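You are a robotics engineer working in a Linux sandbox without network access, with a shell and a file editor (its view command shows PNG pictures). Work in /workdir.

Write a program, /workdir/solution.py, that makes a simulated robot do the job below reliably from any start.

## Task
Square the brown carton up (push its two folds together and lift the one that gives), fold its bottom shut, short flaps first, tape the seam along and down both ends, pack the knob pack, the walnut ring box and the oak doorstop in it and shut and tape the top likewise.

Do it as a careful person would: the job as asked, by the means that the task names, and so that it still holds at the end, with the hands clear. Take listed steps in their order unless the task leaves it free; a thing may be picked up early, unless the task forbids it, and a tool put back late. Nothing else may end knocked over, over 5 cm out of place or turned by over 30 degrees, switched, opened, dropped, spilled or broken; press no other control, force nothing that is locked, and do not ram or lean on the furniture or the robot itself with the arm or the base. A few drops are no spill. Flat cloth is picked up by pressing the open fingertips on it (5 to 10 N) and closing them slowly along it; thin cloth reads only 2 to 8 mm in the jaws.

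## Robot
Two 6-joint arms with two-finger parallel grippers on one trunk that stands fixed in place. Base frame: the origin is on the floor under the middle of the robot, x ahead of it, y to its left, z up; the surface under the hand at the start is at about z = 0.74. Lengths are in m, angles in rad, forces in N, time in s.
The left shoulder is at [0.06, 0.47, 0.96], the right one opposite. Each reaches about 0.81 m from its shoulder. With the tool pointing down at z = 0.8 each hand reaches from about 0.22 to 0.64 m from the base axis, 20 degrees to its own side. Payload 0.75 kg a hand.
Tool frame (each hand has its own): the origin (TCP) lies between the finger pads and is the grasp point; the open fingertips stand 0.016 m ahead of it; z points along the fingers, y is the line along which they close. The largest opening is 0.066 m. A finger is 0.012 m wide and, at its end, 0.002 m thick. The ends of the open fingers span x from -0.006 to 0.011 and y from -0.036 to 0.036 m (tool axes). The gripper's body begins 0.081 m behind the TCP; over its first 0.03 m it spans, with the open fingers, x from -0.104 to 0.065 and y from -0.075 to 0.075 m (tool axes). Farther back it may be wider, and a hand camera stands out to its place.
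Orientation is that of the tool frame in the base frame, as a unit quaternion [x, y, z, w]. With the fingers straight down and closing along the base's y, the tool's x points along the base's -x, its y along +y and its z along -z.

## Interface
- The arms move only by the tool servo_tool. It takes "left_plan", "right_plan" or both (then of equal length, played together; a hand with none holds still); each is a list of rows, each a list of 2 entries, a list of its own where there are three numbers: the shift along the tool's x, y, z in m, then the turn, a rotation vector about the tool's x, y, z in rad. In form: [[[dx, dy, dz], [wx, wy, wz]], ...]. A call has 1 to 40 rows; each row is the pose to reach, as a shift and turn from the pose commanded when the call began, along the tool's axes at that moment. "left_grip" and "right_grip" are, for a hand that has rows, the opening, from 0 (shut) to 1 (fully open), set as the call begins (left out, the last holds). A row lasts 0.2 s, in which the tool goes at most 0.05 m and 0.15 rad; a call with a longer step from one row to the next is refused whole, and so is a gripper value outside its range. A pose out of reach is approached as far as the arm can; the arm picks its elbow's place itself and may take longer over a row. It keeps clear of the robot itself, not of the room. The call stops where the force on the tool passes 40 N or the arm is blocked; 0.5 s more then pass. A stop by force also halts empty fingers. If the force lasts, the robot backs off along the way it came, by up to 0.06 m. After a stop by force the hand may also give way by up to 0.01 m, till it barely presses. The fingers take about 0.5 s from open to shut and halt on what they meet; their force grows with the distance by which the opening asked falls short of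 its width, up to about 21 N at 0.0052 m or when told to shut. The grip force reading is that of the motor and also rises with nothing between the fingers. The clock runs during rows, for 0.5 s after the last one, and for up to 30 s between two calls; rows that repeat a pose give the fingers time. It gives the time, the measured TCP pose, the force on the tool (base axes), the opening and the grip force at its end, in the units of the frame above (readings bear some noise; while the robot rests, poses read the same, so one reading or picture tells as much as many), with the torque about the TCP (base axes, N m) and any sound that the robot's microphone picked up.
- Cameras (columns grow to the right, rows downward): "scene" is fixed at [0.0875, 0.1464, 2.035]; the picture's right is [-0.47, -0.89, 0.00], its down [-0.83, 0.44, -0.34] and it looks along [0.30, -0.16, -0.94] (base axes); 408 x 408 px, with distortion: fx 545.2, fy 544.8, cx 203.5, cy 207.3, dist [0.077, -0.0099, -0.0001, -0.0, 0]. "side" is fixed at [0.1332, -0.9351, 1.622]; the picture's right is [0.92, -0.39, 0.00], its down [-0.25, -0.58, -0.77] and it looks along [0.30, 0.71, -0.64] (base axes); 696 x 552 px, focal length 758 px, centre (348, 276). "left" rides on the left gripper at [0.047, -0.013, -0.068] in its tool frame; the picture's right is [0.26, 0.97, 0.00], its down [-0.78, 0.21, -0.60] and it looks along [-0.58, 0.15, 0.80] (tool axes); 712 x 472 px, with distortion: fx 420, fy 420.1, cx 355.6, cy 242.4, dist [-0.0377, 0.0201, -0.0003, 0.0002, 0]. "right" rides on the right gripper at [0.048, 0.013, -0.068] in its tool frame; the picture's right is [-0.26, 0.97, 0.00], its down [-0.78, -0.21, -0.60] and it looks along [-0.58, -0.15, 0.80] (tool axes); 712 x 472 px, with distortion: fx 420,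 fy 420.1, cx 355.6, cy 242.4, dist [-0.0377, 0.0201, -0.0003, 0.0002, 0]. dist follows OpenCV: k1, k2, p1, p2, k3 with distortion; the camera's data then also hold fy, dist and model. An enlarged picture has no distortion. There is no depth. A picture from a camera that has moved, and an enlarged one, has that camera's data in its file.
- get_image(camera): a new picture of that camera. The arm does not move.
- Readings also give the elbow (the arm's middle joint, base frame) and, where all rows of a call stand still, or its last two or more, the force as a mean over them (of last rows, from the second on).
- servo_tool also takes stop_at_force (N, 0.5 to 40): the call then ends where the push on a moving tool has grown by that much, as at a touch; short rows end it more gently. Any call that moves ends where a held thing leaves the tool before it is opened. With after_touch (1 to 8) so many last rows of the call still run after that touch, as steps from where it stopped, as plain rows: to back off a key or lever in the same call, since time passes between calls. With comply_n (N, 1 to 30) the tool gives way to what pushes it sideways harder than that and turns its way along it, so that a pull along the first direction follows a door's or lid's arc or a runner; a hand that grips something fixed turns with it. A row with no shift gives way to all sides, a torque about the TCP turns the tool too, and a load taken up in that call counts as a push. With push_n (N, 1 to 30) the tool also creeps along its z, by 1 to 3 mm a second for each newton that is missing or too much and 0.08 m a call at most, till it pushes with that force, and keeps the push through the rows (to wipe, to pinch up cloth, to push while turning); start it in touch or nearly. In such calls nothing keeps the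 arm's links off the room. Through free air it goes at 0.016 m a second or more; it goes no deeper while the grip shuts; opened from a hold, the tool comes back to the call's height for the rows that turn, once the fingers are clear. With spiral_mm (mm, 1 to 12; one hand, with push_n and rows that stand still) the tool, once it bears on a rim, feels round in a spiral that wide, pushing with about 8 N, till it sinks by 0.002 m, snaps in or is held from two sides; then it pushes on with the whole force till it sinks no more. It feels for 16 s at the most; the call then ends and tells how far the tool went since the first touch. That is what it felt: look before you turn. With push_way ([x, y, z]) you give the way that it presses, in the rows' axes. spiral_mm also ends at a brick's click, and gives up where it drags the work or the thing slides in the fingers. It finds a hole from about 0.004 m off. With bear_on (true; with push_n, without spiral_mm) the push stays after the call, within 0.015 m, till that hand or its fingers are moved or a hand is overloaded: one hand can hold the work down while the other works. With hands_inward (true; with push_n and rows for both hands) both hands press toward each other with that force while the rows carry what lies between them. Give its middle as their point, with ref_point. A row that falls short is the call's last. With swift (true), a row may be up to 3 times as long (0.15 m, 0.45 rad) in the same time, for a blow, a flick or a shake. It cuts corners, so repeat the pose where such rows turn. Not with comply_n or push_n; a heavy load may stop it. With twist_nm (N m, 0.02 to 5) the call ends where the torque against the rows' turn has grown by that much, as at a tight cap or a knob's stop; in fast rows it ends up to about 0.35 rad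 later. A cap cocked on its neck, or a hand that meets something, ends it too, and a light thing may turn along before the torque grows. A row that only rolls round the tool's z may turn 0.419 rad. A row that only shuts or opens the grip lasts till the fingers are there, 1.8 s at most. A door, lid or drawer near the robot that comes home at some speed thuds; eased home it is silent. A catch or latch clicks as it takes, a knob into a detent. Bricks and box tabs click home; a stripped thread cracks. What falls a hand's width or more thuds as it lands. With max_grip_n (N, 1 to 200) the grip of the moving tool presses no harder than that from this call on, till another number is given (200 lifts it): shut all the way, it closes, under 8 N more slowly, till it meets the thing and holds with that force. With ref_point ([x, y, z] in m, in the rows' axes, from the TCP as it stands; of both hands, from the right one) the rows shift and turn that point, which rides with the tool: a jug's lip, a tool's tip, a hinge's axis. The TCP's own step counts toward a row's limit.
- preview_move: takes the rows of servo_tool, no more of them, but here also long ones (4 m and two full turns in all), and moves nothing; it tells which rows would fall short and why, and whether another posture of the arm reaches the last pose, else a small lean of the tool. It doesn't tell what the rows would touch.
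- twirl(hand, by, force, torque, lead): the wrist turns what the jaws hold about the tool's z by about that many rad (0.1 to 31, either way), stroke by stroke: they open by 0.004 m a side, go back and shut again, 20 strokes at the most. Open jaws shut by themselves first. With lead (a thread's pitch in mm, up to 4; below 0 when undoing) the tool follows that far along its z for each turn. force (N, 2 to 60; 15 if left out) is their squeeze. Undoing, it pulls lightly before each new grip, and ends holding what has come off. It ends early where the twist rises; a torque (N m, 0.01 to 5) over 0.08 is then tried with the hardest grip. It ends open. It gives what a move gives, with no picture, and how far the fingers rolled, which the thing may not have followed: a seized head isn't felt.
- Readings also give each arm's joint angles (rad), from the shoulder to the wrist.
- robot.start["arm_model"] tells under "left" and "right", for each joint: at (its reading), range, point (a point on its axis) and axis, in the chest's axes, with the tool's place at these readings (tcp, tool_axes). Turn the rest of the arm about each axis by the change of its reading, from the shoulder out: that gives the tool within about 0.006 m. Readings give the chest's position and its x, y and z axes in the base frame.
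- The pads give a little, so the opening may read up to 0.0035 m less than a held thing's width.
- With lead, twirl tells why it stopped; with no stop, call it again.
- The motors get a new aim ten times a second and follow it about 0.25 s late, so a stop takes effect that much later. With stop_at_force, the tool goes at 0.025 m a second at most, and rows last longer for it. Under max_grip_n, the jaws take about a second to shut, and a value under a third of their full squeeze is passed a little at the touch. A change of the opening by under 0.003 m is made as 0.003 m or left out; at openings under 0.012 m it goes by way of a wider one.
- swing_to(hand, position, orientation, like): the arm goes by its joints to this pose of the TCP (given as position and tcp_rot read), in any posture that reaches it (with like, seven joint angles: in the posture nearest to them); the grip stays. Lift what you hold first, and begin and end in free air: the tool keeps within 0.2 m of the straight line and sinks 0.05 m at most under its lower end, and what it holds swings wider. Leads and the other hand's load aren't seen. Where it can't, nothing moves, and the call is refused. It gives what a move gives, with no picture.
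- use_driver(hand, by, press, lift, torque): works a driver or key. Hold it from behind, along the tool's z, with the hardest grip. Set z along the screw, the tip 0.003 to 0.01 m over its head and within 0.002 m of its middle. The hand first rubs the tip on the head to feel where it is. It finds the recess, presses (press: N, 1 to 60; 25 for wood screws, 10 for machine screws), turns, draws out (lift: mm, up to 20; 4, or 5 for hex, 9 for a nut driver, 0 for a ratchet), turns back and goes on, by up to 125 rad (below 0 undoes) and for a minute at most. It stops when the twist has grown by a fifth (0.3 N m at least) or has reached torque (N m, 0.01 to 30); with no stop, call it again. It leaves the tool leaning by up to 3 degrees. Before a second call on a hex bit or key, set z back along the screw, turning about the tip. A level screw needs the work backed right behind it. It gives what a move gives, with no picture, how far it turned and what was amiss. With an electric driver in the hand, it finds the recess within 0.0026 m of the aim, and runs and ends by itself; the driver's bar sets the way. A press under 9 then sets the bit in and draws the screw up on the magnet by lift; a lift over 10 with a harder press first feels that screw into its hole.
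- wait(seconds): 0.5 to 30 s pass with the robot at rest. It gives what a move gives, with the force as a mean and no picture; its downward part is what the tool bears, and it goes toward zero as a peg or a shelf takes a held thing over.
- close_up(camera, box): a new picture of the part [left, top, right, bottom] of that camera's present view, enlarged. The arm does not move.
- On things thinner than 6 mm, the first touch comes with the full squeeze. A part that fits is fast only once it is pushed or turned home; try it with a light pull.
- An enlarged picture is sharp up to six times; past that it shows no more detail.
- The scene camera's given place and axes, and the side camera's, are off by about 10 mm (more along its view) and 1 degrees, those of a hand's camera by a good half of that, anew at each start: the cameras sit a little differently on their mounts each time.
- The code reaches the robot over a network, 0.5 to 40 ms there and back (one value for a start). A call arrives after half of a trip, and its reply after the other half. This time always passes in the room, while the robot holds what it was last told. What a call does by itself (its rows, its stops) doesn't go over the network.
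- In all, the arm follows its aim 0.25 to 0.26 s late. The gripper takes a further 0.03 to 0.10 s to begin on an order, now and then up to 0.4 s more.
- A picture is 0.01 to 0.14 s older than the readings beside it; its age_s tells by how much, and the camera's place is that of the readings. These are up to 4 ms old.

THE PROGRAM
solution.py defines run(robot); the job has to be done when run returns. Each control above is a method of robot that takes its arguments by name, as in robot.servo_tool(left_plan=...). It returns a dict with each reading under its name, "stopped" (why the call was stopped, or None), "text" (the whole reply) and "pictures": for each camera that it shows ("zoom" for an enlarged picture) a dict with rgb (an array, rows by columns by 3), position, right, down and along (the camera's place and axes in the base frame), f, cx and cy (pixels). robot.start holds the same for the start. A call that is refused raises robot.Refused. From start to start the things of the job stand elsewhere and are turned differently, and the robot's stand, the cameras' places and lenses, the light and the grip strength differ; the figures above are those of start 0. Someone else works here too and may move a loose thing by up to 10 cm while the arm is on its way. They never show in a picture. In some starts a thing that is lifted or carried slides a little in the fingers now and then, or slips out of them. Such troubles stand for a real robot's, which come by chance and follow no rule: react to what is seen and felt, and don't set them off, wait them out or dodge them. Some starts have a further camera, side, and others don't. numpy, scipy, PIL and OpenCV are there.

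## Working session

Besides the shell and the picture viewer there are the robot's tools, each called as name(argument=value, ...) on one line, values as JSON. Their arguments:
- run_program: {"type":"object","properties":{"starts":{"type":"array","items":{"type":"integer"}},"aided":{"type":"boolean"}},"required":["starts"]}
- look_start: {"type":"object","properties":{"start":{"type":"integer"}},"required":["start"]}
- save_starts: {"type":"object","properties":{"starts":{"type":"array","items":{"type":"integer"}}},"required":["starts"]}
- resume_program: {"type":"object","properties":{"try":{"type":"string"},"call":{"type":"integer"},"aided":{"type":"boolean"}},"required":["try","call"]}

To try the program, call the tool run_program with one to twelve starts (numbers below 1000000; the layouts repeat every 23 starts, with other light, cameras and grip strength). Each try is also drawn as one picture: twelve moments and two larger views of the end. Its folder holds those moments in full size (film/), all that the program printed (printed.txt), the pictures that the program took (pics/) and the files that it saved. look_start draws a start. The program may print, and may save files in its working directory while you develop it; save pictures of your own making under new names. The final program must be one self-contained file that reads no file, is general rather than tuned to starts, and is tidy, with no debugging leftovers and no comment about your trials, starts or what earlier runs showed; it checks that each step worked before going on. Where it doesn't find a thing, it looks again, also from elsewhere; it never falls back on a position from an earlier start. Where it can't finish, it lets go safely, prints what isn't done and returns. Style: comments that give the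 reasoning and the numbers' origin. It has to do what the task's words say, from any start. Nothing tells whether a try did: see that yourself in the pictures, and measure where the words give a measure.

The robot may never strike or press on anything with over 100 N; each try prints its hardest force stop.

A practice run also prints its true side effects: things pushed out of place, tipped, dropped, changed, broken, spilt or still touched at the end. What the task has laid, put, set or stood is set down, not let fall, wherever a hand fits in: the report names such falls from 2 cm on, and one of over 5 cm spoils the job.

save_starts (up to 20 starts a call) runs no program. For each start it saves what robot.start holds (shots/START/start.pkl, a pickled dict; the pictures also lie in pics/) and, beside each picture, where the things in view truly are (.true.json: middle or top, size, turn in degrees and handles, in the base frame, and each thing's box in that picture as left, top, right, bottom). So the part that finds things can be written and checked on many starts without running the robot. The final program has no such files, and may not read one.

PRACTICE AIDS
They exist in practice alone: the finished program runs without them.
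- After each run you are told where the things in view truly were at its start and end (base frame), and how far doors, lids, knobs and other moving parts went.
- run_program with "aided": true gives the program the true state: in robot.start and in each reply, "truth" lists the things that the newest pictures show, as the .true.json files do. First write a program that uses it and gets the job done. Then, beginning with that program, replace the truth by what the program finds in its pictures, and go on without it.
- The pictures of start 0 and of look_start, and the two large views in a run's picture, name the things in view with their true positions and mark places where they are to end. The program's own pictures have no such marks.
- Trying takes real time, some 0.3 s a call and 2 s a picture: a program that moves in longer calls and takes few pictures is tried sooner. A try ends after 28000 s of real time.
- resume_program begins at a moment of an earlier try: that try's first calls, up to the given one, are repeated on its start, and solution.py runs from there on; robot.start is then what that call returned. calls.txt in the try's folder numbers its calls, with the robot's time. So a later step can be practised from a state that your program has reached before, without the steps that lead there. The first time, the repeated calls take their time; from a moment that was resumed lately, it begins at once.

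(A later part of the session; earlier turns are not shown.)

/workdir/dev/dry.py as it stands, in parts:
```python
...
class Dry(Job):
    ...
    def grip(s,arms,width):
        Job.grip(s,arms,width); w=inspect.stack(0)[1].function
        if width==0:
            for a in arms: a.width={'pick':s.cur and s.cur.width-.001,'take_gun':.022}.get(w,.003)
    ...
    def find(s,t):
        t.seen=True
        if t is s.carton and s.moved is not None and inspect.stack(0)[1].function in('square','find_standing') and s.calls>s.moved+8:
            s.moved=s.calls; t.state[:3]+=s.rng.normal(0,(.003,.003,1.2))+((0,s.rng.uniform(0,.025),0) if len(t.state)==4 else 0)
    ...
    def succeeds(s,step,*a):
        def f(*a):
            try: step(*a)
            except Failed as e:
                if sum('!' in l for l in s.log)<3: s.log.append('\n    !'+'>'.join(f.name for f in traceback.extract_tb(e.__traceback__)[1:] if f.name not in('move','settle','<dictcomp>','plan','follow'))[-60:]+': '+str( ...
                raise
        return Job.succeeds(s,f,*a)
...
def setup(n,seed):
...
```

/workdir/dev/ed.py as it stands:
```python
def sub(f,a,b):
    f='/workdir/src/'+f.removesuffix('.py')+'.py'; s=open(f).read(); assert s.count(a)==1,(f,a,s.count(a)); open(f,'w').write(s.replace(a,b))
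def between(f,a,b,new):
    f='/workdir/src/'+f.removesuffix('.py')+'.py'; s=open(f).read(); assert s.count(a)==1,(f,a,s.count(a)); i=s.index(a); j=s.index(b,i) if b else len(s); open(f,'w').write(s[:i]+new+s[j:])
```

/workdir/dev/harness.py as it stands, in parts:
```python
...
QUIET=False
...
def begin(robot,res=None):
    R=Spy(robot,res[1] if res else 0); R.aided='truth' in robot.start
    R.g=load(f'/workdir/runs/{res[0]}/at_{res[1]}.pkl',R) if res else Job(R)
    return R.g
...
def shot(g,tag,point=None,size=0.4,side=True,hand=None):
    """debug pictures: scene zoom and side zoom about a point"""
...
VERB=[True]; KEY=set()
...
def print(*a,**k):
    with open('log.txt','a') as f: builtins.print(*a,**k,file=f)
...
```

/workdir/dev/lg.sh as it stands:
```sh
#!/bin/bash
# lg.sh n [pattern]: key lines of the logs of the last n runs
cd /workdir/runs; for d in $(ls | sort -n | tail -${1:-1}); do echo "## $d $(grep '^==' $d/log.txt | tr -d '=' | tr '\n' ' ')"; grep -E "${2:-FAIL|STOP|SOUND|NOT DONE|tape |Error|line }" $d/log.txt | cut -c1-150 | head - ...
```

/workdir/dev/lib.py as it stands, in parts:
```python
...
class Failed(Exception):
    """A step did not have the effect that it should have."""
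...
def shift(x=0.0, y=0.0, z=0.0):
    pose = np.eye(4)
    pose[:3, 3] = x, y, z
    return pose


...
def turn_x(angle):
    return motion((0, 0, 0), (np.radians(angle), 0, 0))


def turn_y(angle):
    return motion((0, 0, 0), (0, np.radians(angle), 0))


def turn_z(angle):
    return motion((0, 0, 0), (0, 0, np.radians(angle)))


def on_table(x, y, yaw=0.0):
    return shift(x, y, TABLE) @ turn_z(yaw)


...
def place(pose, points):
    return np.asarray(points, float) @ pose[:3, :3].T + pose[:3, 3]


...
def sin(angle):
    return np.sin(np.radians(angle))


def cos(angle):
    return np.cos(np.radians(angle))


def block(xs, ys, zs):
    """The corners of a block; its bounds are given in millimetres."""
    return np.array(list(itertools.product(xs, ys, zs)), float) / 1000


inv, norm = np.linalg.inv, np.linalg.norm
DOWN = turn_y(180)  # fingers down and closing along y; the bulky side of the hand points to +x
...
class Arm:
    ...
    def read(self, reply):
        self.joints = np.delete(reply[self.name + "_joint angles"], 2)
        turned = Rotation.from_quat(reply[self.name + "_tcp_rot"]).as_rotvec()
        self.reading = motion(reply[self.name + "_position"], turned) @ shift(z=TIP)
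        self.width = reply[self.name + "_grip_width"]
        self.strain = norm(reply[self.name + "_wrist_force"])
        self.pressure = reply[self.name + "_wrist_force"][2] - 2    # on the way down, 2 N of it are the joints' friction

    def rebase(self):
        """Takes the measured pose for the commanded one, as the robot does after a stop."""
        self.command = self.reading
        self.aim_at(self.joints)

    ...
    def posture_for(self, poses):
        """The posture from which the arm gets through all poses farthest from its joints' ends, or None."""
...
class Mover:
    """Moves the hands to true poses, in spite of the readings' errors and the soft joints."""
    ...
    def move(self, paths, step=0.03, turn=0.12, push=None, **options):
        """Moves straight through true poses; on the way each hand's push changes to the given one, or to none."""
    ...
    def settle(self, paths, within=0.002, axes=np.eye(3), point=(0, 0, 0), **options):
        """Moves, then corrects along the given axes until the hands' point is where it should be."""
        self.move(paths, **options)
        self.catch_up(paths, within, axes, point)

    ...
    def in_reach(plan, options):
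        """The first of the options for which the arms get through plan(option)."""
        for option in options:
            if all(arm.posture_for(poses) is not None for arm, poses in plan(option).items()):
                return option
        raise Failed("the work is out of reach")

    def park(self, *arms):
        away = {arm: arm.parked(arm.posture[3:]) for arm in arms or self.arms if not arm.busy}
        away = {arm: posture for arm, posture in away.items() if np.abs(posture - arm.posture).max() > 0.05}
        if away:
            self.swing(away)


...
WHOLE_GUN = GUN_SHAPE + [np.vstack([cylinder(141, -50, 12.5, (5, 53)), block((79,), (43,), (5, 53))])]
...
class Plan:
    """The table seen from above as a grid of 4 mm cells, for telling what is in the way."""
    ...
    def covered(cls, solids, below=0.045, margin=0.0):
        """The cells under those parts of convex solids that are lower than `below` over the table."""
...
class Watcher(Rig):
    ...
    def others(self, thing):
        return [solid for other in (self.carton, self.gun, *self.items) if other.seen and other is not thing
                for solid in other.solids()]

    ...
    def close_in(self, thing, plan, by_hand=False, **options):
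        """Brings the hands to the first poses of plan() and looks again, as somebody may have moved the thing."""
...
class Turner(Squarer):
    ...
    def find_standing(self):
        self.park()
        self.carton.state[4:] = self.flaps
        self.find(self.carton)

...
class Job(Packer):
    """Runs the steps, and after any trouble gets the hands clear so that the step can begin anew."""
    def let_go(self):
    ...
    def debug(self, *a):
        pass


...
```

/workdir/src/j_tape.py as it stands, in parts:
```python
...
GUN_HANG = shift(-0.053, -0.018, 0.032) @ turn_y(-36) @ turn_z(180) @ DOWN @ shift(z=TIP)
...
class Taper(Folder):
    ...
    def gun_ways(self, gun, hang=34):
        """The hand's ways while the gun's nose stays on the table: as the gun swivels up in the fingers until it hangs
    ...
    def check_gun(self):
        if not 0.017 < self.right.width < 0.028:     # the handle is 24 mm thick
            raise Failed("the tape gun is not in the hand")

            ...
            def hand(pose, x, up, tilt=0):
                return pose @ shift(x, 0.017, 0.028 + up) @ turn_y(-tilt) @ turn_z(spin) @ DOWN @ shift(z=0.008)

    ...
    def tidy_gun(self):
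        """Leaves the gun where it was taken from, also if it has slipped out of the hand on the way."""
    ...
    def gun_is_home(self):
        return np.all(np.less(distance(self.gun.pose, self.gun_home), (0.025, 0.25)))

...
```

run_program(starts=[64,69,71,72], aided=true)

```text
start 64: the program ran to its end; ended at 374 s after 178 calls; force stops 0; side effects: none; picture: runs/107_start64/film.png
truly, at the start (base frame, m): brown carton middle [0.341, -0.097, 0.742], turned -21.0 degrees; knob pack middle [0.433, 0.049, 0.756], turned 142.0 degrees; brown carton inside top [0.326, -0.136, 0.808], turned -21.0 degrees; walnut ring box middle [0.32, 0.132, 0.759], turned 68.0 degrees; oak doorstop middle [0.469, 0.224, 0.757], turned -31.0 degrees; brown carton back bottom flap middle [0.433, -0.22, 0.75], turned to 0.0 degrees (shut 90.0, open 0.0); brown carton front bottom flap middle [0.312, -0.173, 0.742], turned to 0.0 degrees (shut 90.0, open 0.0); brown carton left bottom flap middle [0.285, -0.158, 0.748], turned to 0.0 degrees (shut 90.0, open 0.0); brown carton back wall middle [0.462, -0.145, 0.75], turned to 178.0 degrees (shut 90.0, open 0.0); brown carton right bottom flap middle [0.462, -0.228, 0.744], turned to -0.0 degrees (shut 90.0, open 0.0); brown carton left wall middle [0.313, -0.086, 0.748], turned to 2.0 degrees (shut 90.0, open 0.0); red tape gun middle [0.423, -0.367, 0.769], turned 3.0 degrees; brown carton back top flap middle [0.492, -0.069, 0.75], turned to 0.0 degrees (shut 90.0, open 0.0); brown carton front top flap middle [0.371, -0.021, 0.742], turned to 0.0 degrees (shut 90.0, open 0.0); brown carton left top flap middle [0.342, -0.014, 0.748], turned to 0.0 degrees (shut 90.0, open 0.0); carton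 leaflet middle [0.71, -0.093, 0.873], turned -87.0 degrees
truly, at the end (base frame, m): brown carton middle [0.341, -0.097, 0.742], turned -21.0 degrees; knob pack middle [0.433, 0.049, 0.756], turned 142.0 degrees; brown carton inside top [0.326, -0.136, 0.808], turned -21.0 degrees; walnut ring box middle [0.32, 0.132, 0.759], turned 68.0 degrees; oak doorstop middle [0.469, 0.224, 0.757], turned -31.0 degrees; red tape gun middle [0.451, -0.401, 0.789], turned -178.0 degrees
truly, parts that move: brown carton back bottom flap turns from 90 (shut) to 0 (open) degrees: 0 at the start, 0 to 0 on the way, 0 at the end; brown carton front bottom flap turns from 90 (shut) to 0 (open) degrees: 0 at the start, 0 to 0 on the way, 0 at the end; brown carton left bottom flap turns from 90 (shut) to 0 (open) degrees: 0 at the start, 0 to 0 on the way, 0 at the end; brown carton back wall turns from 90 (shut) to 0 (open) degrees: 178 at the start, 178 to 178 on the way, 178 at the end; brown carton right bottom flap turns from 90 (shut) to 0 (open) degrees: -0 at the start, -0 to -0 on the way, -0 at the end; brown carton left wall turns from 90 (shut) to 0 (open) degrees: 2 at the start, 2 to 2 on the way, 2 at the end; brown carton back top flap turns from 90 (shut) to 0 (open) degrees: 0 at the start, 0 to 0 on the way, 0 at the end; brown carton front top flap turns from 90 (shut) to 0 (open) degrees: 0 at the start, 0 to 0 on the way, 0 at the end

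start 69: the program ran to its end; ended at 497 s after 253 calls; force stops 0; side effects: none; picture: runs/107_start69/film.png
truly, at the start (base frame, m): knob pack middle [0.325, 0.195, 0.756], turned -173.0 degrees; brown carton inside top [0.39, -0.154, 0.808], turned -2.0 degrees; walnut ring box middle [0.596, 0.178, 0.759], turned -127.0 degrees; oak doorstop middle [0.393, 0.102, 0.757], turned 30.0 degrees; brown carton left top flap middle [0.364, -0.033, 0.748], turned to 0.0 degrees (shut 90.0, open 0.0); brown carton left wall middle [0.361, -0.111, 0.748], turned to 2.0 degrees (shut 90.0, open 0.0); brown carton left bottom flap middle [0.359, -0.188, 0.748], turned to 0.0 degrees (shut 90.0, open 0.0); brown carton front top flap middle [0.394, -0.03, 0.742], turned to 0.0 degrees (shut 90.0, open 0.0); brown carton front bottom flap middle [0.388, -0.193, 0.742], turned to 0.0 degrees (shut 90.0, open 0.0); brown carton back top flap middle [0.524, -0.035, 0.75], turned to 0.0 degrees (shut 90.0, open 0.0); brown carton back wall middle [0.521, -0.116, 0.75], turned to 178.0 degrees (shut 90.0, open 0.0); brown carton back bottom flap middle [0.518, -0.197, 0.75], turned to 0.0 degrees (shut 90.0, open 0.0)
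truly, at the end (base frame, m): knob pack middle [0.325, 0.195, 0.756], turned -173.0 degrees; brown carton inside top [0.39, -0.154, 0.808], turned -2.0 degrees; walnut ring box middle [0.596, 0.178, 0.759], turned -127.0 degrees; oak doorstop middle [0.393, 0.102, 0.757], turned 30.0 degrees; red tape gun middle [0.444, -0.542, 0.781], turned 88.0 degrees
truly, parts that move: brown carton left top flap turns from 90 (shut) to 0 (open) degrees: 0 at the start, 0 to 0 on the way, 0 at the end; brown carton left wall turns from 90 (shut) to 0 (open) degrees: 2 at the start, 2 to 2 on the way, 2 at the end; brown carton left bottom flap turns from 90 (shut) to 0 (open) degrees: 0 at the start, 0 to 0 on the way, 0 at the end; brown carton front top flap turns from 90 (shut) to 0 (open) degrees: 0 at the start, 0 to 0 on the way, 0 at the end; brown carton front bottom flap turns from 90 (shut) to 0 (open) degrees: 0 at the start, 0 to 0 on the way, 0 at the end; brown carton back top flap turns from 90 (shut) to 0 (open) degrees: 0 at the start, 0 to 0 on the way, 0 at the end; brown carton back wall turns from 90 (shut) to 0 (open) degrees: 178 at the start, 178 to 178 on the way, 178 at the end; brown carton back bottom flap turns from 90 (shut) to 0 (open) degrees: 0 at the start, 0 to 0 on the way, 0 at the end

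start 71: the program ran to its end; ended at 299 s after 132 calls; force stops 0; side effects: parcel gun on the floor; picture: runs/107_start71/film.png
truly, at the start (base frame, m): brown carton middle [0.352, -0.09, 0.742], turned -94.0 degrees; knob pack middle [0.533, 0.064, 0.756], turned 8.0 degrees; brown carton inside top [0.31, -0.087, 0.808], turned -94.0 degrees; walnut ring box middle [0.395, 0.084, 0.759], turned -30.0 degrees; oak doorstop middle [0.358, 0.196, 0.757], turned 122.0 degrees; brown carton back wall middle [0.343, -0.219, 0.75], turned to 178.0 degrees (shut 90.0, open 0.0); brown carton back top flap middle [0.424, -0.225, 0.75], turned to 0.0 degrees (shut 90.0, open 0.0); brown carton front top flap middle [0.433, -0.096, 0.742], turned to 0.0 degrees (shut 90.0, open 0.0); brown carton back bottom flap middle [0.261, -0.214, 0.75], turned to 0.0 degrees (shut 90.0, open 0.0); brown carton left wall middle [0.354, -0.06, 0.748], turned to 2.0 degrees (shut 90.0, open 0.0); brown carton left top flap middle [0.431, -0.065, 0.748], turned to 0.0 degrees (shut 90.0, open 0.0); brown carton front bottom flap middle [0.271, -0.084, 0.742], turned to 0.0 degrees (shut 90.0, open 0.0); brown carton left bottom flap middle [0.277, -0.054, 0.748], turned to 0.0 degrees (shut 90.0, open 0.0); red tape gun middle [0.414, -0.452, 0.769], turned 17.0 degrees; carton leaflet middle [0.709, -0.167, 0.873], turned -90.0 degrees; drawer leaflet middle [0.711, 0.3, 0.873], turned 90.0 degrees
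truly, at the end (base frame, m): brown carton middle [0.352, -0.09, 0.742], turned -94.0 degrees; knob pack middle [0.533, 0.064, 0.756], turned 8.0 degrees; brown carton inside top [0.31, -0.087, 0.808], turned -94.0 degrees; walnut ring box middle [0.395, 0.084, 0.759], turned -30.0 degrees; oak doorstop middle [0.358, 0.196, 0.757], turned 122.0 degrees
truly, parts that move: brown carton back wall turns from 90 (shut) to 0 (open) degrees: 178 at the start, 178 to 178 on the way, 178 at the end; brown carton back top flap turns from 90 (shut) to 0 (open) degrees: 0 at the start, 0 to 0 on the way, 0 at the end; brown carton front top flap turns from 90 (shut) to 0 (open) degrees: 0 at the start, 0 to 0 on the way, 0 at the end; brown carton back bottom flap turns from 90 (shut) to 0 (open) degrees: 0 at the start, 0 to 0 on the way, 0 at the end; brown carton left wall turns from 90 (shut) to 0 (open) degrees: 2 at the start, 2 to 2 on the way, 2 at the end; brown carton left top flap turns from 90 (shut) to 0 (open) degrees: 0 at the start, 0 to 0 on the way, 0 at the end; brown carton front bottom flap turns from 90 (shut) to 0 (open) degrees: 0 at the start, 0 to 0 on the way, 0 at the end; brown carton left bottom flap turns from 90 (shut) to 0 (open) degrees: 0 at the start, 0 to 0 on the way, 0 at the end

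start 72: the program ran to its end; ended at 563 s after 293 calls; force stops 0; side effects: none; picture: runs/107_start72/film.png
truly, at the start (base frame, m): brown carton middle [0.499, -0.115, 0.742], turned -101.0 degrees; knob pack middle [0.5, 0.044, 0.756], turned -12.0 degrees; brown carton inside top [0.458, -0.107, 0.808], turned -101.0 degrees; walnut ring box middle [0.314, 0.145, 0.759], turned -36.0 degrees; oak doorstop middle [0.473, 0.191, 0.757], turned 162.0 degrees; brown carton back bottom flap middle [0.394, -0.227, 0.75], turned to 0.0 degrees (shut 90.0, open 0.0); brown carton back wall middle [0.474, -0.242, 0.75], turned to 178.0 degrees (shut 90.0, open 0.0); brown carton front bottom flap middle [0.42, -0.099, 0.742], turned to 0.0 degrees (shut 90.0, open 0.0); brown carton left bottom flap middle [0.429, -0.07, 0.748], turned to 0.0 degrees (shut 90.0, open 0.0); brown carton back top flap middle [0.554, -0.258, 0.75], turned to 0.0 degrees (shut 90.0, open 0.0); brown carton left wall middle [0.505, -0.086, 0.748], turned to 2.0 degrees (shut 90.0, open 0.0); red tape gun middle [0.467, -0.42, 0.769], turned 6.0 degrees; brown carton front top flap middle [0.579, -0.131, 0.742], turned to 0.0 degrees (shut 90.0, open 0.0); brown carton left top flap middle [0.581, -0.101, 0.748], turned to 0.0 degrees (shut 90.0, open 0.0); carton leaflet middle [0.761, -0.153, 0.873], turned -92.0 degrees
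truly, at the end (base frame, m): brown carton middle [0.474, -0.083, 0.745], turned -85.0 degrees; knob pack middle [0.499, 0.047, 0.756], turned -9.0 degrees; brown carton inside top [0.433, -0.089, 0.812], turned -85.0 degrees; walnut ring box middle [0.314, 0.145, 0.759], turned -36.0 degrees; oak doorstop middle [0.473, 0.191, 0.757], turned 162.0 degrees
truly, parts that move: brown carton back bottom flap turns from 90 (shut) to 0 (open) degrees: 0 at the start, 0 to 0 on the way, 0 at the end; brown carton back wall turns from 90 (shut) to 0 (open) degrees: 178 at the start, 178 to 178 on the way, 178 at the end; brown carton front bottom flap turns from 90 (shut) to 0 (open) degrees: 0 at the start, 0 to 0 on the way, 0 at the end; brown carton left bottom flap turns from 90 (shut) to 0 (open) degrees: 0 at the start, 0 to 0 on the way, 0 at the end; brown carton back top flap turns from 90 (shut) to 0 (open) degrees: 0 at the start, 0 to 0.4 on the way, 0.4 at the end; brown carton left wall turns from 90 (shut) to 0 (open) degrees: 2 at the start, 2 to 2 on the way, 2 at the end; brown carton front top flap turns from 90 (shut) to 0 (open) degrees: 0 at the start, 0 to 0.7 on the way, 0.7 at the end; brown carton left top flap turns from 90 (shut) to 0 (open) degrees: 0 at the start, -0.2 to 0 on the way, -0.2 at the end
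```

```bash
cd /workdir; dev/lg.sh 4 "FAIL|STOP|SOUND|LOST|Error|line |GUN" 24
```

```text
## 107_start64  cal 54  survey 107 
124 STOP stopped in row 27 (right hand): the held thing left the tool; the commanded pose is now the measured one
124 FAIL drop>approach>swing : stopped in row 27 (right hand): the held thing left the tool; the commanded pose is now the measured
149 FAIL drop>find : the tape gun is not to be seen
173 FAIL drop>find : the tape gun is not to be seen
## 107_start69  cal 55  survey 110 
127 before GUN [ 442 -425  813] yaw 137.0 tilt 89 age 0
132 after GUN [ 444 -542  781] yaw 88.0 tilt 90 age 0
188 FAIL tidy_gun>find_gun>find : the tape gun is not to be seen
248 FAIL tidy_gun>find_gun>find : the tape gun is not to be seen
LOST
## 107_start71  cal 58  survey 109 
126 before GUN [ 440 -424  815] yaw 126.0 tilt 89 age 0
131 after GUN [ 443 -481  916] yaw 102.0 tilt 93 age 2
## 107_start72  cal 52  survey 110 
129 before GUN [ 450 -421  819] yaw 129.0 tilt 88 age 0
134 after GUN [ 497 -475  789] yaw 169.0 tilt 90 age 0
181 topple_gun GUN [ 513 -413  789] yaw 147.0 tilt 90 age 0
228 topple_gun GUN [ 540 -382  789] yaw 136.0 tilt 90 age 0
275 topple_gun GUN [ 603 -332  773] yaw 112.0 tilt 5 age 2
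283 FAIL tidy_gun>take_gun>close_in>approach>postures_for : the work is out of reach
288 FAIL tidy_gun>take_gun>close_in>approach>postures_for : the work is out of reach
LOST
```

```bash
cd /workdir/dev; cat > ed_i.py <<'EOF'
from ed import *
between('j_tape.py','    def turn_gun_over(self):','    def tidy_gun(self):','''    def seize_gun(self, gun, way, options):
        """Grips a gun that has fallen by the end of its handle, and returns the hand's way on from there.

        way(handle, option) leads that end from where it is; the first option that is in reach is taken.
        """
        def hands(choice):
            option, spin = choice
            aside = {self.gun: -0.017, self.fallen_gun: 0.017, self.standing_gun: 0}[gun]
            handle = gun.pose @ shift(-0.107, aside, 0.028)
            path = [pose @ turn_z(spin) @ DOWN @ shift(z=0.008) for pose in way(handle, option)]
            return {arm: [path[0] @ shift(z=-0.12), *path]}

        def plan():
            return hands(self.in_reach(hands, itertools.product(options, (0, 180))))

        arm = self.right
        self.close_in(gun, plan, by_hand=True, grip=0.9)
        _, grip, *path = plan()[arm]
        self.settle({arm: grip @ shift(z=-0.05)})
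        self.settle({arm: grip}, step=0.012)
        self.grip([arm], 0)
        gun.seen = False
        return path

    def leave_gun(self, path):
        """Leads the handle along the rest of its way and lets go of it there."""
        arm = self.right
        self.settle({arm: path}, 0.005, step=0.02)
        self.grip([arm], 0.06)
        self.move({arm: [arm.goal @ shift(z=-0.08), shift(z=0.08) @ arm.goal @ shift(z=-0.08)]})
        self.park(arm)

    def draw_gun_in(self, gun):
        """Drags a gun that has rolled far out to the turning place. The hand leans as much as it must to reach it."""
        def way(handle, lean):
            handle = shift(*handle[:3, 3]) @ turn_y(-lean) @ shift(*-handle[:3, 3]) @ handle
            return [handle, shift(*(TURNING_PLACE - gun.pose)[:2, 3]) @ handle]

        self.leave_gun(self.seize_gun(gun, way, (0, 8, 16, 24)))

    def topple_gun(self):
        """Tips the standing gun past its balance: toward its plate, unless there is more room or reach the other way."""
        def way(handle, side):
            edge = shift(0, -side * 0.029, -0.028)
            return [handle @ edge @ turn_x(side * angle) @ inv(edge) for angle in (0, 15, 30, 45)]

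        sides = (1, -1) if place(inv(self.standing_gun.pose), TURNING_PLACE[:3, 3])[1] < 0.05 else (-1, 1)
        self.leave_gun(self.seize_gun(self.standing_gun, way, sides))

    def turn_gun_over(self):
        """Lifts the gun that lies on its hub so that it swivels down in the fingers, and lays it on its plate.

        It hangs up to 25 degrees short of plumb, so the hand rocks to get it past that before its nose is set down.
        """
        def way(handle, rest):
            nose = rest @ shift(0.153, -0.017, 0.028) @ turn_z(180)
            return [handle, handle @ shift(0.087, 0, 0.29),
                    nose @ shift(0.12, 0, 0.3), nose @ shift(0.12, 0, 0.3) @ turn_y(-40), nose @ shift(0.02, 0, 0.29),
                    *(nose @ shift(0.26 * sin(angle), 0, 0.26 * cos(angle)) for angle in range(10, 91, 10))]

        def lay_down():
            self.settle({arm: path[0]}, 0.008, step=0.02)
            self.debug("hung")
            self.move({arm: path[1:4]}, step=0.02, turn=0.1)
            self.debug("rocked")
            self.leave_gun(path[4:])

        arm, taken = self.right, Plan.covered(self.others(None), 1.0, 0.015)
        rests = [on_table(x, self.gun_home[1, 3] + 0.03, yaw) for yaw in (60, 90, 30, 120, 0) for x in (0.42, 0.38)]
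        rests.sort(key=lambda rest: (Plan.covered([place(rest, solid) for solid in WHOLE_GUN]) & taken).any())
        path = self.seize_gun(self.fallen_gun, way, rests)
        self.check_gun()
        arm.load, arm.put_back = [block((-60, 60), (-60, 60), (0, 260))], lay_down
        lay_down()

    def find_gun(self):
        """Finds the gun after it has been in the hand. If it has slipped out, it may have come to rest any way."""
        self.find_standing()
        for _ in range(5):
            gun = next(filter(self.look_for, (self.gun, self.fallen_gun, self.standing_gun)), None)
            if gun is None:
                break
            near = norm(gun.state[:2] - self.right.shoulder[:2]) < 0.48     # from farther out it cannot be lifted
            if gun is self.gun and (near or self.gun_is_home()):
                return
            if not near:
                self.draw_gun_in(gun)
            elif gun is self.fallen_gun:
                self.turn_gun_over()
            else:
                self.topple_gun()
        raise Failed("the tape gun is not to be had")

''')
EOF
PYTHONPATH=. python3 ed_i.py; cat > res.py <<'EOF'
def gun_truth(g,tag):
    R=g.robot; u=R.T.get('red tape gun')
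    if u: print(R.n,tag,'GUN',np.int32(np.array(u['centre'])*1e3),'yaw',u['yaw'],'tilt',u.get('tilt'),'age',R.n-u['n'])
def told(name):
    f=getattr(Job,name)
    def w(s,*a): f(s,*a); shot(s,name,(.43,-.4,.77),0.6,side=False); gun_truth(s,name)
    setattr(Job,name,w)
told('turn_gun_over'); told('topple_gun'); told('draw_gun_in')
Job.find_standing=lambda s:None
@guarded
def run(robot):
    global QUIET,TURNING_PLACE; VERB[0]=False
    g=begin(robot,('107_start72',110)); R=g.robot; R.n=134; arm=g.right; g.gun_home=g.gun.pose; g.gun.seen=False; g.gun_away=True
    for a in g.arms: a.read(robot.start); a.rebase()
    g.let_go(); TP=TURNING_PLACE
    # out to the far side, standing; then everything by the program
    g.find(g.standing_gun); TURNING_PLACE=shift(.555,-.42,1); g.succeeds(g.draw_gun_in,g.standing_gun); TURNING_PLACE=TP
    if not any(g.succeeds(g.find_gun) for _ in range(2)): print('LOST'); return
    TURNING_PLACE=shift(.6,-.33,1); g.succeeds(g.draw_gun_in,g.gun); TURNING_PLACE=TP
    if not any(g.succeeds(g.tidy_gun) for _ in range(2)): print('LOST'); return
    gun_truth(g,'tidied')
EOF
cd ..; dev/build.sh dev/res.py; cd dev; cat > t14.py <<'EOF'
from dry import *
g=setup(0,0); arm=g.right; arm.errors[:]=0; g.held=GUN_HANG; g.gun_home=on_table(.45,-.45,10)
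class Stop(Exception): pass
def ci(thing,plan,**k):
    plan(); raise Stop
g.close_in=ci
ir=Mover.in_reach; last=[0]
def dir_(plan,options): last[0]=o=ir(plan,options); return o
g.in_reach=dir_
rng=np.random.default_rng(0)
def tryit(f,*a):
    try: f(*a)
    except Stop: return last[0][0] if np.ndim(last[0][0])==0 else 'ok'
    except Failed: return None
for st in [(.6,-.284,-77),(.626,-.476,-75),(.603,-.332,112),(.342,-.492,108),(.427,-.54,-155),(.437,-.571,-157)]+[(rng.uniform(.33,.6),rng.uniform(-.6,-.25),rng.uniform(-180,180)) for _ in range(25)]:
    g.gun.state[:]=g.fallen_gun.state[:]=g.standing_gun.state[:]=st
    if norm(np.array(st[:2])-arm.shoulder[:2])<.48:
        sw,stp=g.gun_ways(g.gun.pose)
        print(np.round(st,2),'near',tryit(g.turn_gun_over),tryit(g.topple_gun),arm.posture_for([shift(z=.1)@sw[0],*sw,*stp]) is not None,arm.posture_for([shift(z=.1)@sw[0],*sw]) is not None)
    else: print(np.round(st,2),'far',[tryit(g.draw_gun_in,t) for t in(g.gun,g.fallen_gun,g.standing_gun)])
EOF
OMP_NUM_THREADS=1 timeout 500 python3 t14.py; grep -n "^13[0-6]" ../runs/107_start72/calls.txt | cut -c1-80
```

```text
[  0.6   -0.28 -77.  ] far [0, 8, 8]
[  0.63  -0.48 -75.  ] far [0, 0, 0]
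[  0.6   -0.33 112.  ] far [8, 0, 8]
[  0.34  -0.49 108.  ] near ok 1 True True
[   0.43   -0.54 -155.  ] near ok 1 True True
[   0.44   -0.57 -157.  ] near ok 1 True True
[   0.5    -0.51 -165.25] near ok 1 True True
[  0.33  -0.32 148.59] near ok 1 True True
[ 0.49 -0.34 15.7 ] near ok 1 True True
[   0.58   -0.31 -179.01] far [24, 16, 24]
[ 0.56 -0.59 82.68] far [0, 0, 0]
[ 0.38 -0.3  14.93] near ok 1 True True
[   0.41   -0.45 -169.8 ] near ok 1 True True
[ 0.36 -0.37 52.99] near ok 1 True True
[  0.5   -0.47 179.  ] near ok 1 True True
[ 0.59 -0.36 54.17] far [0, 0, 0]
[   0.52   -0.46 -131.37] near ok 1 True True
[  0.52  -0.42 -68.31] near ok 1 True True
[  0.46  -0.29 156.26] near ok -1 True True
[  0.43  -0.4  -64.13] near ok 1 True True
[  0.49  -0.48 -39.02] near ok -1 True True
[ 0.57 -0.52 44.35] far [0, 0, 0]
[  0.35  -0.31 103.36] near ok 1 True True
[   0.39   -0.29 -158.92] near ok -1 True True
[  0.42  -0.55 -17.88] near ok -1 True True
[   0.55   -0.52 -161.27] far [8, 8, 8]
[   0.44   -0.53 -147.33] near ok 1 True True
[ 0.49 -0.5  61.92] near ok -1 True True
[  0.38  -0.27 -48.56] near ok 1 True True
[  0.36  -0.38 153.78] near ok 1 True True
[ 0.45 -0.27 -0.04] near ok 1 True True
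130:130 280.3 s servo_tool
131:131 282.2 s servo_tool
132:132 283.7 s servo_tool
133:133 286.9 s servo_tool
134:134 286.9 s close_up
135:135 286.9 s close_up
136:136 287.1 s close_up
```

resume_program(try="107_start72", call=134, aided=true)

```text
start 72: the program ran to its end; ended at 753 s after 259 calls; force stops 0; side effects: none; picture: runs/108_start72/film.png
truly, at the start (base frame, m): brown carton middle [0.499, -0.115, 0.742], turned -101.0 degrees; knob pack middle [0.5, 0.044, 0.756], turned -12.0 degrees; brown carton inside top [0.458, -0.107, 0.808], turned -101.0 degrees; walnut ring box middle [0.314, 0.145, 0.759], turned -36.0 degrees; oak doorstop middle [0.473, 0.191, 0.757], turned 162.0 degrees; brown carton back bottom flap middle [0.394, -0.227, 0.75], turned to 0.0 degrees (shut 90.0, open 0.0); brown carton back wall middle [0.474, -0.242, 0.75], turned to 178.0 degrees (shut 90.0, open 0.0); brown carton front bottom flap middle [0.42, -0.099, 0.742], turned to 0.0 degrees (shut 90.0, open 0.0); brown carton left bottom flap middle [0.429, -0.07, 0.748], turned to 0.0 degrees (shut 90.0, open 0.0); brown carton back top flap middle [0.554, -0.258, 0.75], turned to 0.0 degrees (shut 90.0, open 0.0); brown carton left wall middle [0.505, -0.086, 0.748], turned to 2.0 degrees (shut 90.0, open 0.0); red tape gun middle [0.467, -0.42, 0.769], turned 6.0 degrees; brown carton front top flap middle [0.579, -0.131, 0.742], turned to 0.0 degrees (shut 90.0, open 0.0); brown carton left top flap middle [0.581, -0.101, 0.748], turned to 0.0 degrees (shut 90.0, open 0.0); carton leaflet middle [0.761, -0.153, 0.873], turned -92.0 degrees
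truly, at the end (base frame, m): brown carton middle [0.499, -0.115, 0.745], turned -101.0 degrees; knob pack middle [0.5, 0.044, 0.756], turned -12.0 degrees; brown carton inside top [0.458, -0.109, 0.812], turned -101.0 degrees; walnut ring box middle [0.314, 0.145, 0.759], turned -36.0 degrees; oak doorstop middle [0.473, 0.191, 0.757], turned 162.0 degrees; red tape gun middle [0.424, -0.309, 0.777], turned 147.0 degrees
truly, parts that move: brown carton back bottom flap turns from 90 (shut) to 0 (open) degrees: 0 at the start, 0 to 0.5 on the way, 0.5 at the end; brown carton back wall turns from 90 (shut) to 0 (open) degrees: 178 at the start, 178 to 178 on the way, 178 at the end; brown carton front bottom flap turns from 90 (shut) to 0 (open) degrees: 0 at the start, 0 to 0 on the way, -0 at the end; brown carton left bottom flap turns from 90 (shut) to 0 (open) degrees: 0 at the start, 0 to 0 on the way, 0 at the end; brown carton back top flap turns from 90 (shut) to 0 (open) degrees: 0 at the start, 0 to 0.5 on the way, 0.5 at the end; brown carton left wall turns from 90 (shut) to 0 (open) degrees: 2 at the start, 2 to 2 on the way, 2 at the end; brown carton front top flap turns from 90 (shut) to 0 (open) degrees: 0 at the start, 0 to 0 on the way, -0 at the end; brown carton left top flap turns from 90 (shut) to 0 (open) degrees: 0 at the start, 0 to 0 on the way, 0 at the end
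```

```bash
cd /workdir; dev/lg.sh 1 "FAIL|STOP|SOUND|LOST|Error|line |GUN|see" 60
```

```text
## 108_start72 
139 see tape g [ 496 -481] [169] 0.70 0.50 | ([0.497, -0.475], 169.0)
141 see tape g [ 495 -478] [169] 0.82 0.63 | ([0.497, -0.475], 169.0)
150 draw_gun_in GUN [ 557 -422  789] yaw 169.0 tilt 90 age 2
152 see tape g [ 579 -429] [-42] 0.15 0.94 | 
154 see tape g [ 579 -429] [-42] 0.14 0.94 | 
156 see tape g [300 308] [61] 0.00 0.00 | 
158 see tape g [ 579 -429] [-42] 0.14 0.94 | 
161 see tape g [ 604 -438] [-5] 0.36 0.83 | ([0.557, -0.422], 169.0)
164 see tape g [ 609 -436] [-27] 0.14 0.75 | ([0.557, -0.422], 169.0)
167 see tape g [ 599 -439] [-20] 0.35 0.58 | ([0.557, -0.422], 169.0)
170 see tape g [ 392 -322] [146] 0.00 0.24 | ([0.557, -0.422], 169.0)
172 see tape g [ 544 -423] [176] 0.39 1.00 | ([0.557, -0.422], 169.0)
174 see tape g [571 281] [-20] 0.00 0.36 | ([0.557, -0.422], 169.0)
176 see tape g [ 545 -423] [176] 0.39 1.00 | ([0.557, -0.422], 169.0)
179 see tape g [ 634 -385] [126] 0.17 0.49 | ([0.557, -0.422], 169.0)
182 see tape g [ 601 -394] [155] 0.17 0.73 | ([0.557, -0.422], 169.0)
185 see tape g [ 567 -370] [149] 0.48 0.47 | ([0.557, -0.422], 169.0)
188 see tape g [302 -81] [-110] 0.00 0.68 | ([0.557, -0.422], 169.0)
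190 see tape g [ 557 -427] [168] 0.75 0.93 | ([0.557, -0.422], 169.0)
193 see tape g [ 578 -430] [168] 0.78 0.54 | ([0.557, -0.422], 169.0)
195 see tape g [ 573 -429] [169] 0.42 0.95 | ([0.557, -0.422], 169.0)
197 see tape g [ 557 -427] [168] 0.82 0.93 | ([0.557, -0.422], 169.0)
199 see tape g [ 578 -431] [168] 0.81 0.55 | ([0.557, -0.422], 169.0)
201 see tape g [ 573 -428] [169] 0.41 0.95 | ([0.557, -0.422], 169.0)
203 see tape g [ 557 -427] [168] 0.76 0.93 | ([0.557, -0.422], 169.0)
215 draw_gun_in GUN [ 418 -358  789] yaw 168.0 tilt 90 age 0
217 see tape g [ 426 -400] [178] 0.30 0.86 | ([0.418, -0.358], 168.0)
219 see tape g [ 553 -392] [131] 0.10 0.91 | ([0.418, -0.358], 168.0)
221 see tape g [300 308] [61] 0.00 0.00 | ([0.418, -0.358], 168.0)
223 see tape g [ 554 -394] [136] 0.10 1.00 | ([0.418, -0.358], 168.0)
226 see tape g [ 424 -366] [159] 0.32 0.60 | ([0.418, -0.358], 168.0)
229 see tape g [ 524 -380] [133] 0.22 0.79 | ([0.418, -0.358], 168.0)
232 see tape g [ 389 -766] [146] 0.00 0.37 | ([0.418, -0.358], 168.0)
235 see tape g [ 395 -377] [173] 0.28 0.36 | ([0.418, -0.358], 168.0)
237 see tape g [ 599 -406] [-2] 0.37 1.00 | ([0.418, -0.358], 168.0)
239 see tape g [571 281] [-20] 0.00 0.36 | ([0.418, -0.358], 168.0)
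241 see tape g [ 408 -357] [178] 0.46 1.00 | ([0.418, -0.358], 168.0)
244 see tape g [ 574 -430] [-29] 0.20 0.84 | ([0.418, -0.358], 168.0)
247 see tape g [ 440 -335] [158] 0.46 0.49 | ([0.418, -0.358], 168.0)
250 see tape g [ 344 -498] [-91] 0.13 0.54 | ([0.418, -0.358], 168.0)
253 see tape g [ 399 -365] [181] 0.52 0.22 | ([0.418, -0.358], 168.0)
255 see tape g [ 418 -361] [167] 0.80 0.81 | ([0.418, -0.358], 168.0)
258 see tape g [ 417 -361] [168] 0.82 0.57 | ([0.418, -0.358], 168.0)
268 topple_gun GUN [ 424 -309  777] yaw 147.0 tilt 2 age 2
270 see tape g [ 425 -316] [148] 0.99 0.54 | 
272 see tape g [ 426 -316] [148] 0.98 0.54 | 
274 see tape g [300 308] [61] 0.00 0.00 | 
276 see tape g [ 425 -316] [148] 0.96 0.53 | 
279 see tape g [ 497 -361] [-1] 0.16 0.82 | ([0.424, -0.309], 147.0)
282 see tape g [ 639 -401] [-32] 0.54 0.48 | ([0.424, -0.309], 147.0)
285 see tape g [ 383 -776] [144] 0.06 0.21 | ([0.424, -0.309], 147.0)
288 see tape g [ 443 -326] [147] 0.75 0.27 | ([0.424, -0.309], 147.0)
290 see tape g [ 590 -420] [-33] 0.54 0.78 | ([0.424, -0.309], 147.0)
292 see tape g [571 281] [-20] 0.00 0.36 | ([0.424, -0.309], 147.0)
294 see tape g [ 590 -420] [-33] 0.54 0.77 | ([0.424, -0.309], 147.0)
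297 see tape g [ 454 -286] [148] 1.00 0.33 | ([0.424, -0.309], 147.0)
300 see tape g [ 628 -427] [-30] 0.38 0.67 | ([0.424, -0.309], 147.0)
303 see tape g [ 295 -684] [149] 0.01 0.69 | ([0.424, -0.309], 147.0)
306 see tape g [ 454 -295] [148] 0.97 0.23 | ([0.424, -0.309], 147.0)
308 see tape g [ 458 -328] [154] 0.14 0.65 | ([0.424, -0.309], 147.0)
```

```bash
cd /workdir; sed -n 1,60p src/e_look.py; dev/lg.sh 1 "FAIL|STOP|SOUND|LOST|Error|line |GUN" 60
```

```text
class Watcher(Rig):
    """Finds the things and keeps track of them."""

    def __init__(self, robot):
        super().__init__(robot)
        self.carton = Thing("carton", FLAT_SHAPE, 180, (0.43, -0.15, 0.0))
        self.gun = Thing("tape gun", GUN_SHAPE, 360, (0.46, -0.46, 0.0), field=crimson, marks=GUN_MARKS, area=(0.13, 0.18))
        self.fallen_gun = Thing("tape gun", FALLEN_SHAPE, 360, (0.43, -0.38, 0.0), field=crimson, marks=FALLEN_MARKS)
        self.standing_gun = Thing("tape gun", STANDING_GUN, 360, (0.43, -0.38, 0.0), field=reddish)
        self.items = make_items()     # those not yet packed

    def obstacles(self):
        carton = self.carton
        return [(*carton.state[:2], carton.size / 2 + 0.03, carton.top + 0.025)] if carton.top > TABLE + 0.03 else []

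    def others(self, thing):
        return [solid for other in (self.carton, self.gun, *self.items) if other.seen and other is not thing
                for solid in other.solids()]

    def match(self, thing, views, state, glimpse=False):
        """Takes the state that fits the pictures best near a given one, if they bear it out.

        If a glimpse will do, a thing that the arms hide almost wholly keeps its state unless what shows of it disagrees.
        """
        loads = [place(arm.pose, solid) for arm in self.arms for solid in arm.load]
        for view in views:
            view.hidden = view.hidden + self.others(thing) + loads
        attempt = partial(fit, views, thing.field, thing.outline, spread=thing.spread, within=1.5 + 5 * thing.size)
        best = attempt(state)
        if best[1] < 0.7 and thing is not self.carton:      # a like-coloured edge nearby may have caught the fit
            nearby = (attempt(state + (*step, 0), reaches=(0.005, 0.003)) for step in 0.005 * np.r_[np.eye(2), -np.eye(2)])
            best = max(best, *nearby, key=lambda result: result[1])
        if isinstance(thing, Item) and thing.period == 360:     # from above, a wedge's two ends look much alike
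            turned = attempt(best[0] + (0, 0, 180))
            best = turned if turned[1] > best[1] + 0.1 else best
        state, support, in_sight = best
        self.note(thing, views, state, support, in_sight)
        stayed = thing.seen and norm(state[:2] - thing.state[:2]) < 0.008 and abs(state[2] - thing.state[2]) < 6
        if in_sight < 0.25:
            return glimpse and (in_sight < 0.12 or support > 0.7 and stayed)
        # Two long sides alone give up to 0.65, and the gun's hub alone tells no yaw; that will do only for what has
        # not moved. The standing gun hides part of its outline behind its plate.
        needed = 0.58 if stayed and glimpse or thing is self.standing_gun else 0.7
        if support < needed or (thing.field is crimson and in_sight < 0.7 and not stayed):
            return False
        thing.state, thing.seen, thing.known = state, True, True
        return True

    def note(self, *args):
        pass

    def close_view(self, thing, state):
        return self.zoom(np.vstack(thing.solids(state)).mean(0), 1.15 * thing.size + 0.08)

    def glance(self, thing, glimpse=False):
        """Looks where the thing was, with the arms where they are."""
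        return self.match(thing, [self.close_view(thing, thing.state)], thing.state, glimpse)

## 108_start72 
150 draw_gun_in GUN [ 557 -422  789] yaw 169.0 tilt 90 age 2
215 draw_gun_in GUN [ 418 -358  789] yaw 168.0 tilt 90 age 0
268 topple_gun GUN [ 424 -309  777] yaw 147.0 tilt 2 age 2
326 FAIL find_gun : the tape gun is not to be had
388 FAIL find_gun : the tape gun is not to be had
LOST
```

```bash
cd /workdir; grep -n "debug\|self.note\|def note" src/*.py | cut -c1-140; cat src/b_view.py
```

```text
src/e_look.py:39:        self.note(thing, views, state, support, in_sight)
src/e_look.py:51:    def note(self, *args):
src/f_items.py:60:            self.debug("felt %.4f" % arm.pose[2, 3])
src/f_items.py:148:        self.debug("seat", found, support, (views, solids(found), arm.pose))
src/g_square.py:131:            self.debug(angles[-1])
src/g_square.py:152:            self.debug(angles[-1])
src/h_flip.py:75:        self.debug("pinched")
src/h_flip.py:77:        self.debug("carried")
src/h_flip.py:176:        self.debug("clamped")
src/h_flip.py:178:        self.debug("rolled")
src/i_flaps.py:32:            self.debug(angle)
src/i_flaps.py:57:        self.debug(155)
src/i_flaps.py:63:        self.debug("creased")
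src/i_flaps.py:97:        self.debug("one")
src/i_flaps.py:103:        self.debug("shut")
src/i_flaps.py:109:        self.debug("held")
src/j_tape.py:94:        self.debug("gun back")
src/j_tape.py:159:            self.debug("hung")
src/j_tape.py:161:            self.debug("rocked")
src/j_tape.py:251:        self.debug("roll", self.roller_stop)
src/j_tape.py:335:        self.debug("tape", along, down, (above, near, far))
src/k_pack.py:73:        self.debug("stow")
src/k_pack.py:78:        self.debug("packed")
src/z_job.py:59:    def debug(self, *a):


# ---------------------------------------------------------------------------------------- pictures

# The part of the table that the job's things stand on; much of it is bare at any time.
TABLE_PATCH = np.dstack([*np.meshgrid(np.linspace(0.3, 0.6, 60), np.linspace(-0.55, 0.25, 160)),
                         np.full((160, 60), TABLE)])


class View:
    """A picture with its camera; `fix` takes the camera from its reported pose to its true one."""

    def __init__(self, picture, fix, tint=None, hidden=()):
        self.rgb = cv2.GaussianBlur(picture["rgb"].astype(np.float32), (0, 0), 0.8)
        axes = np.column_stack([picture["right"], picture["down"], picture["along"]])
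        self.reported = motion(picture["position"], Rotation.from_matrix(axes).as_rotvec())
        self.pose = fix @ self.reported
        self.focal = np.array([picture["f"], picture.get("fy", picture["f"])])
        self.centre = np.array([picture["cx"], picture["cy"]])
        self.radial = picture.get("dist", (0, 0))[:2]
        self.size = np.array(self.rgb.shape[1::-1])
        self.hidden = [solid for solid in hidden if place(inv(self.pose), solid)[:, 2].min() > 0.02]

        # Log ratios of the channels, taken from those of the grey table, cancel colour cast and shadows.
        red, green, blue = np.log(self.rgb + 8).transpose(2, 0, 1)
        tones = np.dstack([green, red - blue, red - green])
        pixels = self.project(TABLE_PATCH)
        ground = sample(tones, pixels)[self.shows(pixels)]
        ground = ground if len(ground) > 50 else tones[::8, ::8].reshape(-1, 3)
        ground = ground[ground[:, 0] > np.percentile(ground[:, 0], 85) - 0.5]
        apart = np.abs(ground[:, 1] - (np.percentile(ground[:, 1], 25) if tint is None else tint[0]))
        ground = np.median(ground[apart <= apart.min() + 0.06], axis=0)
        self.tint = ground[1:] if tint is None else tint
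        self.light, self.warm, self.red = (tones - np.float32([ground[0], *self.tint])).transpose(2, 0, 1)

    def project(self, points, pose=None):
        local = place(inv(self.pose if pose is None else pose), points)
        flat = local[..., :2] / np.maximum(local[..., 2:], 0.01)
        r2 = np.minimum((flat ** 2).sum(-1, keepdims=True), 2.0)
        return self.centre + self.focal * flat * (1 + self.radial[0] * r2 + self.radial[1] * r2 ** 2)

    def shows(self, pixels, margin=3):
        return np.all((pixels >= margin) & (pixels < self.size - margin), axis=-1)

    def pixel_size(self, point):
        return place(inv(self.pose), point)[..., 2] / self.focal[0]

    def onto(self, points, height):
        """Where the lines of sight through points meet a level plane."""
        rays = points - self.pose[:3, 3]
        return self.pose[:3, 3] + rays * ((height - self.pose[2, 3]) / rays[..., 2:])

    def mask(self, solids):
        """Which pixels lie within the outline of any of the convex solids."""
        mask = np.zeros(self.rgb.shape[:2], np.uint8)
        for solid in solids:
            cv2.fillConvexPoly(mask, cv2.convexHull(np.int32(self.project(solid) * 16)), 1, shift=4)
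        return mask

    def covers(self, solids, pixels):
        return sample(self.mask(solids), pixels[None])[0] > 0


def sample(image, pixels, outside=0.0):
    return cv2.remap(image, pixels.astype(np.float32), None, cv2.INTER_LINEAR, borderValue=outside)


class Edges:
    """Points on the outline of convex solids, each matched to the place nearby where a field drops.

    A field is a picture that is about 1 on the thing looked for and about 0 on the table.
    """

    def __init__(self, view, field, solids, reach, hidden=()):
        corners = np.vstack(solids)
        pixels = view.project(corners)
        scale = view.pixel_size(corners.mean(0))
        shares, normals, start = [], [], 0
        for solid in solids:
            hull = start + cv2.convexHull(pixels[start:start + len(solid)].astype(np.float32),
                                          returnPoints=False).ravel()
            for a, b in zip(hull, np.roll(hull, -1)):
                along = pixels[b] - pixels[a]
                count = min(int(norm(along) * scale / 0.003 + 0.7), 200)
                for t in (np.arange(count) + 0.5) / max(count, 1):
                    shares.append(np.bincount([a, b], [1 - t, t], len(corners)))
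                    normals.append(np.array([along[1], -along[0]]) / norm(along))
            start += len(solid)
        shares, normals = np.array(shares), np.array(normals)
        points = view.project(shares @ corners)
        beside = points + normals * max(0.002 / scale, 3)
        outline = ~view.covers(solids, beside)
        free = outline & view.shows(points, 6) & ~view.covers([*view.hidden, *hidden], beside)
        self.expected, self.in_sight = int(free.sum()), free.sum() / max(outline.sum(), 1)

        # The drop across 3 pixels to either side, at each offset along the outward normal.
        offsets = np.arange(-int(reach / scale) - 5, int(reach / scale) + 6)
        lines = points[:, None] + offsets[:, None] * normals[:, None]
        aside = normals[:, None, ::-1] * (1.5, -1.5)
        profile = sum(sample(field, lines + k * aside, np.nan) for k in (-1, 0, 1)) / 3
        drop = np.nan_to_num(cv2.filter2D(profile, -1, np.array([[1, 2, 2, 0, -2, -2, -1]]) / 5))
        weight = 1 - 0.5 * (offsets / offsets[-1]) ** 2
        best = 4 + np.argmax((drop * weight)[:, 4:-4], axis=1)
        before, peak, after = (drop[np.arange(len(best)), best + k] for k in (-1, 0, 1))
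        keep = free & (peak > 0.2) & (peak >= np.maximum(before, after))
        offset = offsets[best] + 0.5 * (after - before) / np.maximum(2 * peak - before - after, 1e-6)
        self.view, self.scale = view, scale
        self.shares, self.normals = shares[keep], normals[keep]
        self.found = (points + offset[:, None] * normals)[keep]

    def gaps(self, solids, camera=None):
        """How far the solids' outline lies from the edges found, in millimetres."""
        pixels = self.view.project(self.shares @ np.vstack(solids), camera)
        return ((pixels - self.found) * self.normals).sum(1) * self.scale * 1000

    def support(self, solids, within):
        """The share of the outline that lies within so many millimetres of an edge."""
        return (np.abs(self.gaps(solids)) < within).sum() / max(self.expected, 1)


def robust(gaps, scale=1.0):
    """Residuals whose squares level off, so that stray edges have little say."""
    return np.sign(gaps) * scale * np.sqrt(np.log1p((gaps / scale) ** 2))


def fit(views, field, shape, guess, spread, reaches=(0.012, 0.006, 0.003), within=2.0):
    """Adjusts the numbers that `shape` takes until its outline lies on the pictures' edges.

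    Returns them with the share of the visible outline that agrees and the share that is visible.
    """
    def residuals(steps, scale):
        solids = shape(guess + steps * spread)
        return np.concatenate([steps] + [robust(e.gaps(solids), scale) / scale for e in edges])

    steps = np.zeros(len(guess))
    for reach in reaches:
        edges = [Edges(view, field(view), shape(guess + steps * spread), reach) for view in views]
        steps = least_squares(residuals, steps, args=(300 * reach,), max_nfev=15).x
    found = guess + steps * spread
    support = np.average([e.support(shape(found), within) for e in edges], weights=[e.expected + 1 for e in edges])
    return found, support, max(e.in_sight for e in edges)


def search(view, field, solids, centre, extent, yaws, grid=0.003):
    """The best coarse match of solids, given about the origin, within an extent of a centre: (score, x, y, yaw).

    The field should be high within the solids and low in a band around them. The picture is laid out
    on a level plane for this, so that the shape looks much the same everywhere.
    """
    corners = np.vstack(solids)
    height = centre[2] + corners[:, 2].mean()
    half = int((1.15 * norm(view.onto(corners + centre, height)[:, :2] - centre[:2], axis=1).max() + 0.015) / grid)
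    play = np.int32(np.divide(extent, grid))
    xs, ys = np.meshgrid(*(centre[i] + np.arange(-half - play[i], half + play[i] + 1) * grid for i in (0, 1)))
    field = np.where(view.mask(view.hidden), 0.3, np.clip(field, 0, 1)).astype(np.float32)
    flat = sample(field, view.project(np.dstack([xs, ys, np.full_like(xs, height)])), 0.3)
    band = cv2.getStructuringElement(cv2.MORPH_ELLIPSE, (2 * int(0.008 / grid) + 1,) * 2)
    best = (-np.inf,)
    for yaw in yaws:
        mask = np.zeros((2 * half + 1,) * 2, np.float32)
        for solid in solids:
            shadow = view.onto(place(shift(*centre) @ turn_z(yaw), solid), height)[:, :2] - centre[:2]
            cv2.fillConvexPoly(mask, cv2.convexHull(np.int32((shadow / grid + half) * 16)), 1, shift=4)
        around = cv2.dilate(mask, band) - mask
        scores = cv2.matchTemplate(flat, mask / mask.sum() - around / around.sum(), cv2.TM_CCORR)
        _, top, _, spot = cv2.minMaxLoc(scores)
        best = max(best, (top, *(centre[:2] + (spot - play) * grid), yaw))
    return best
```

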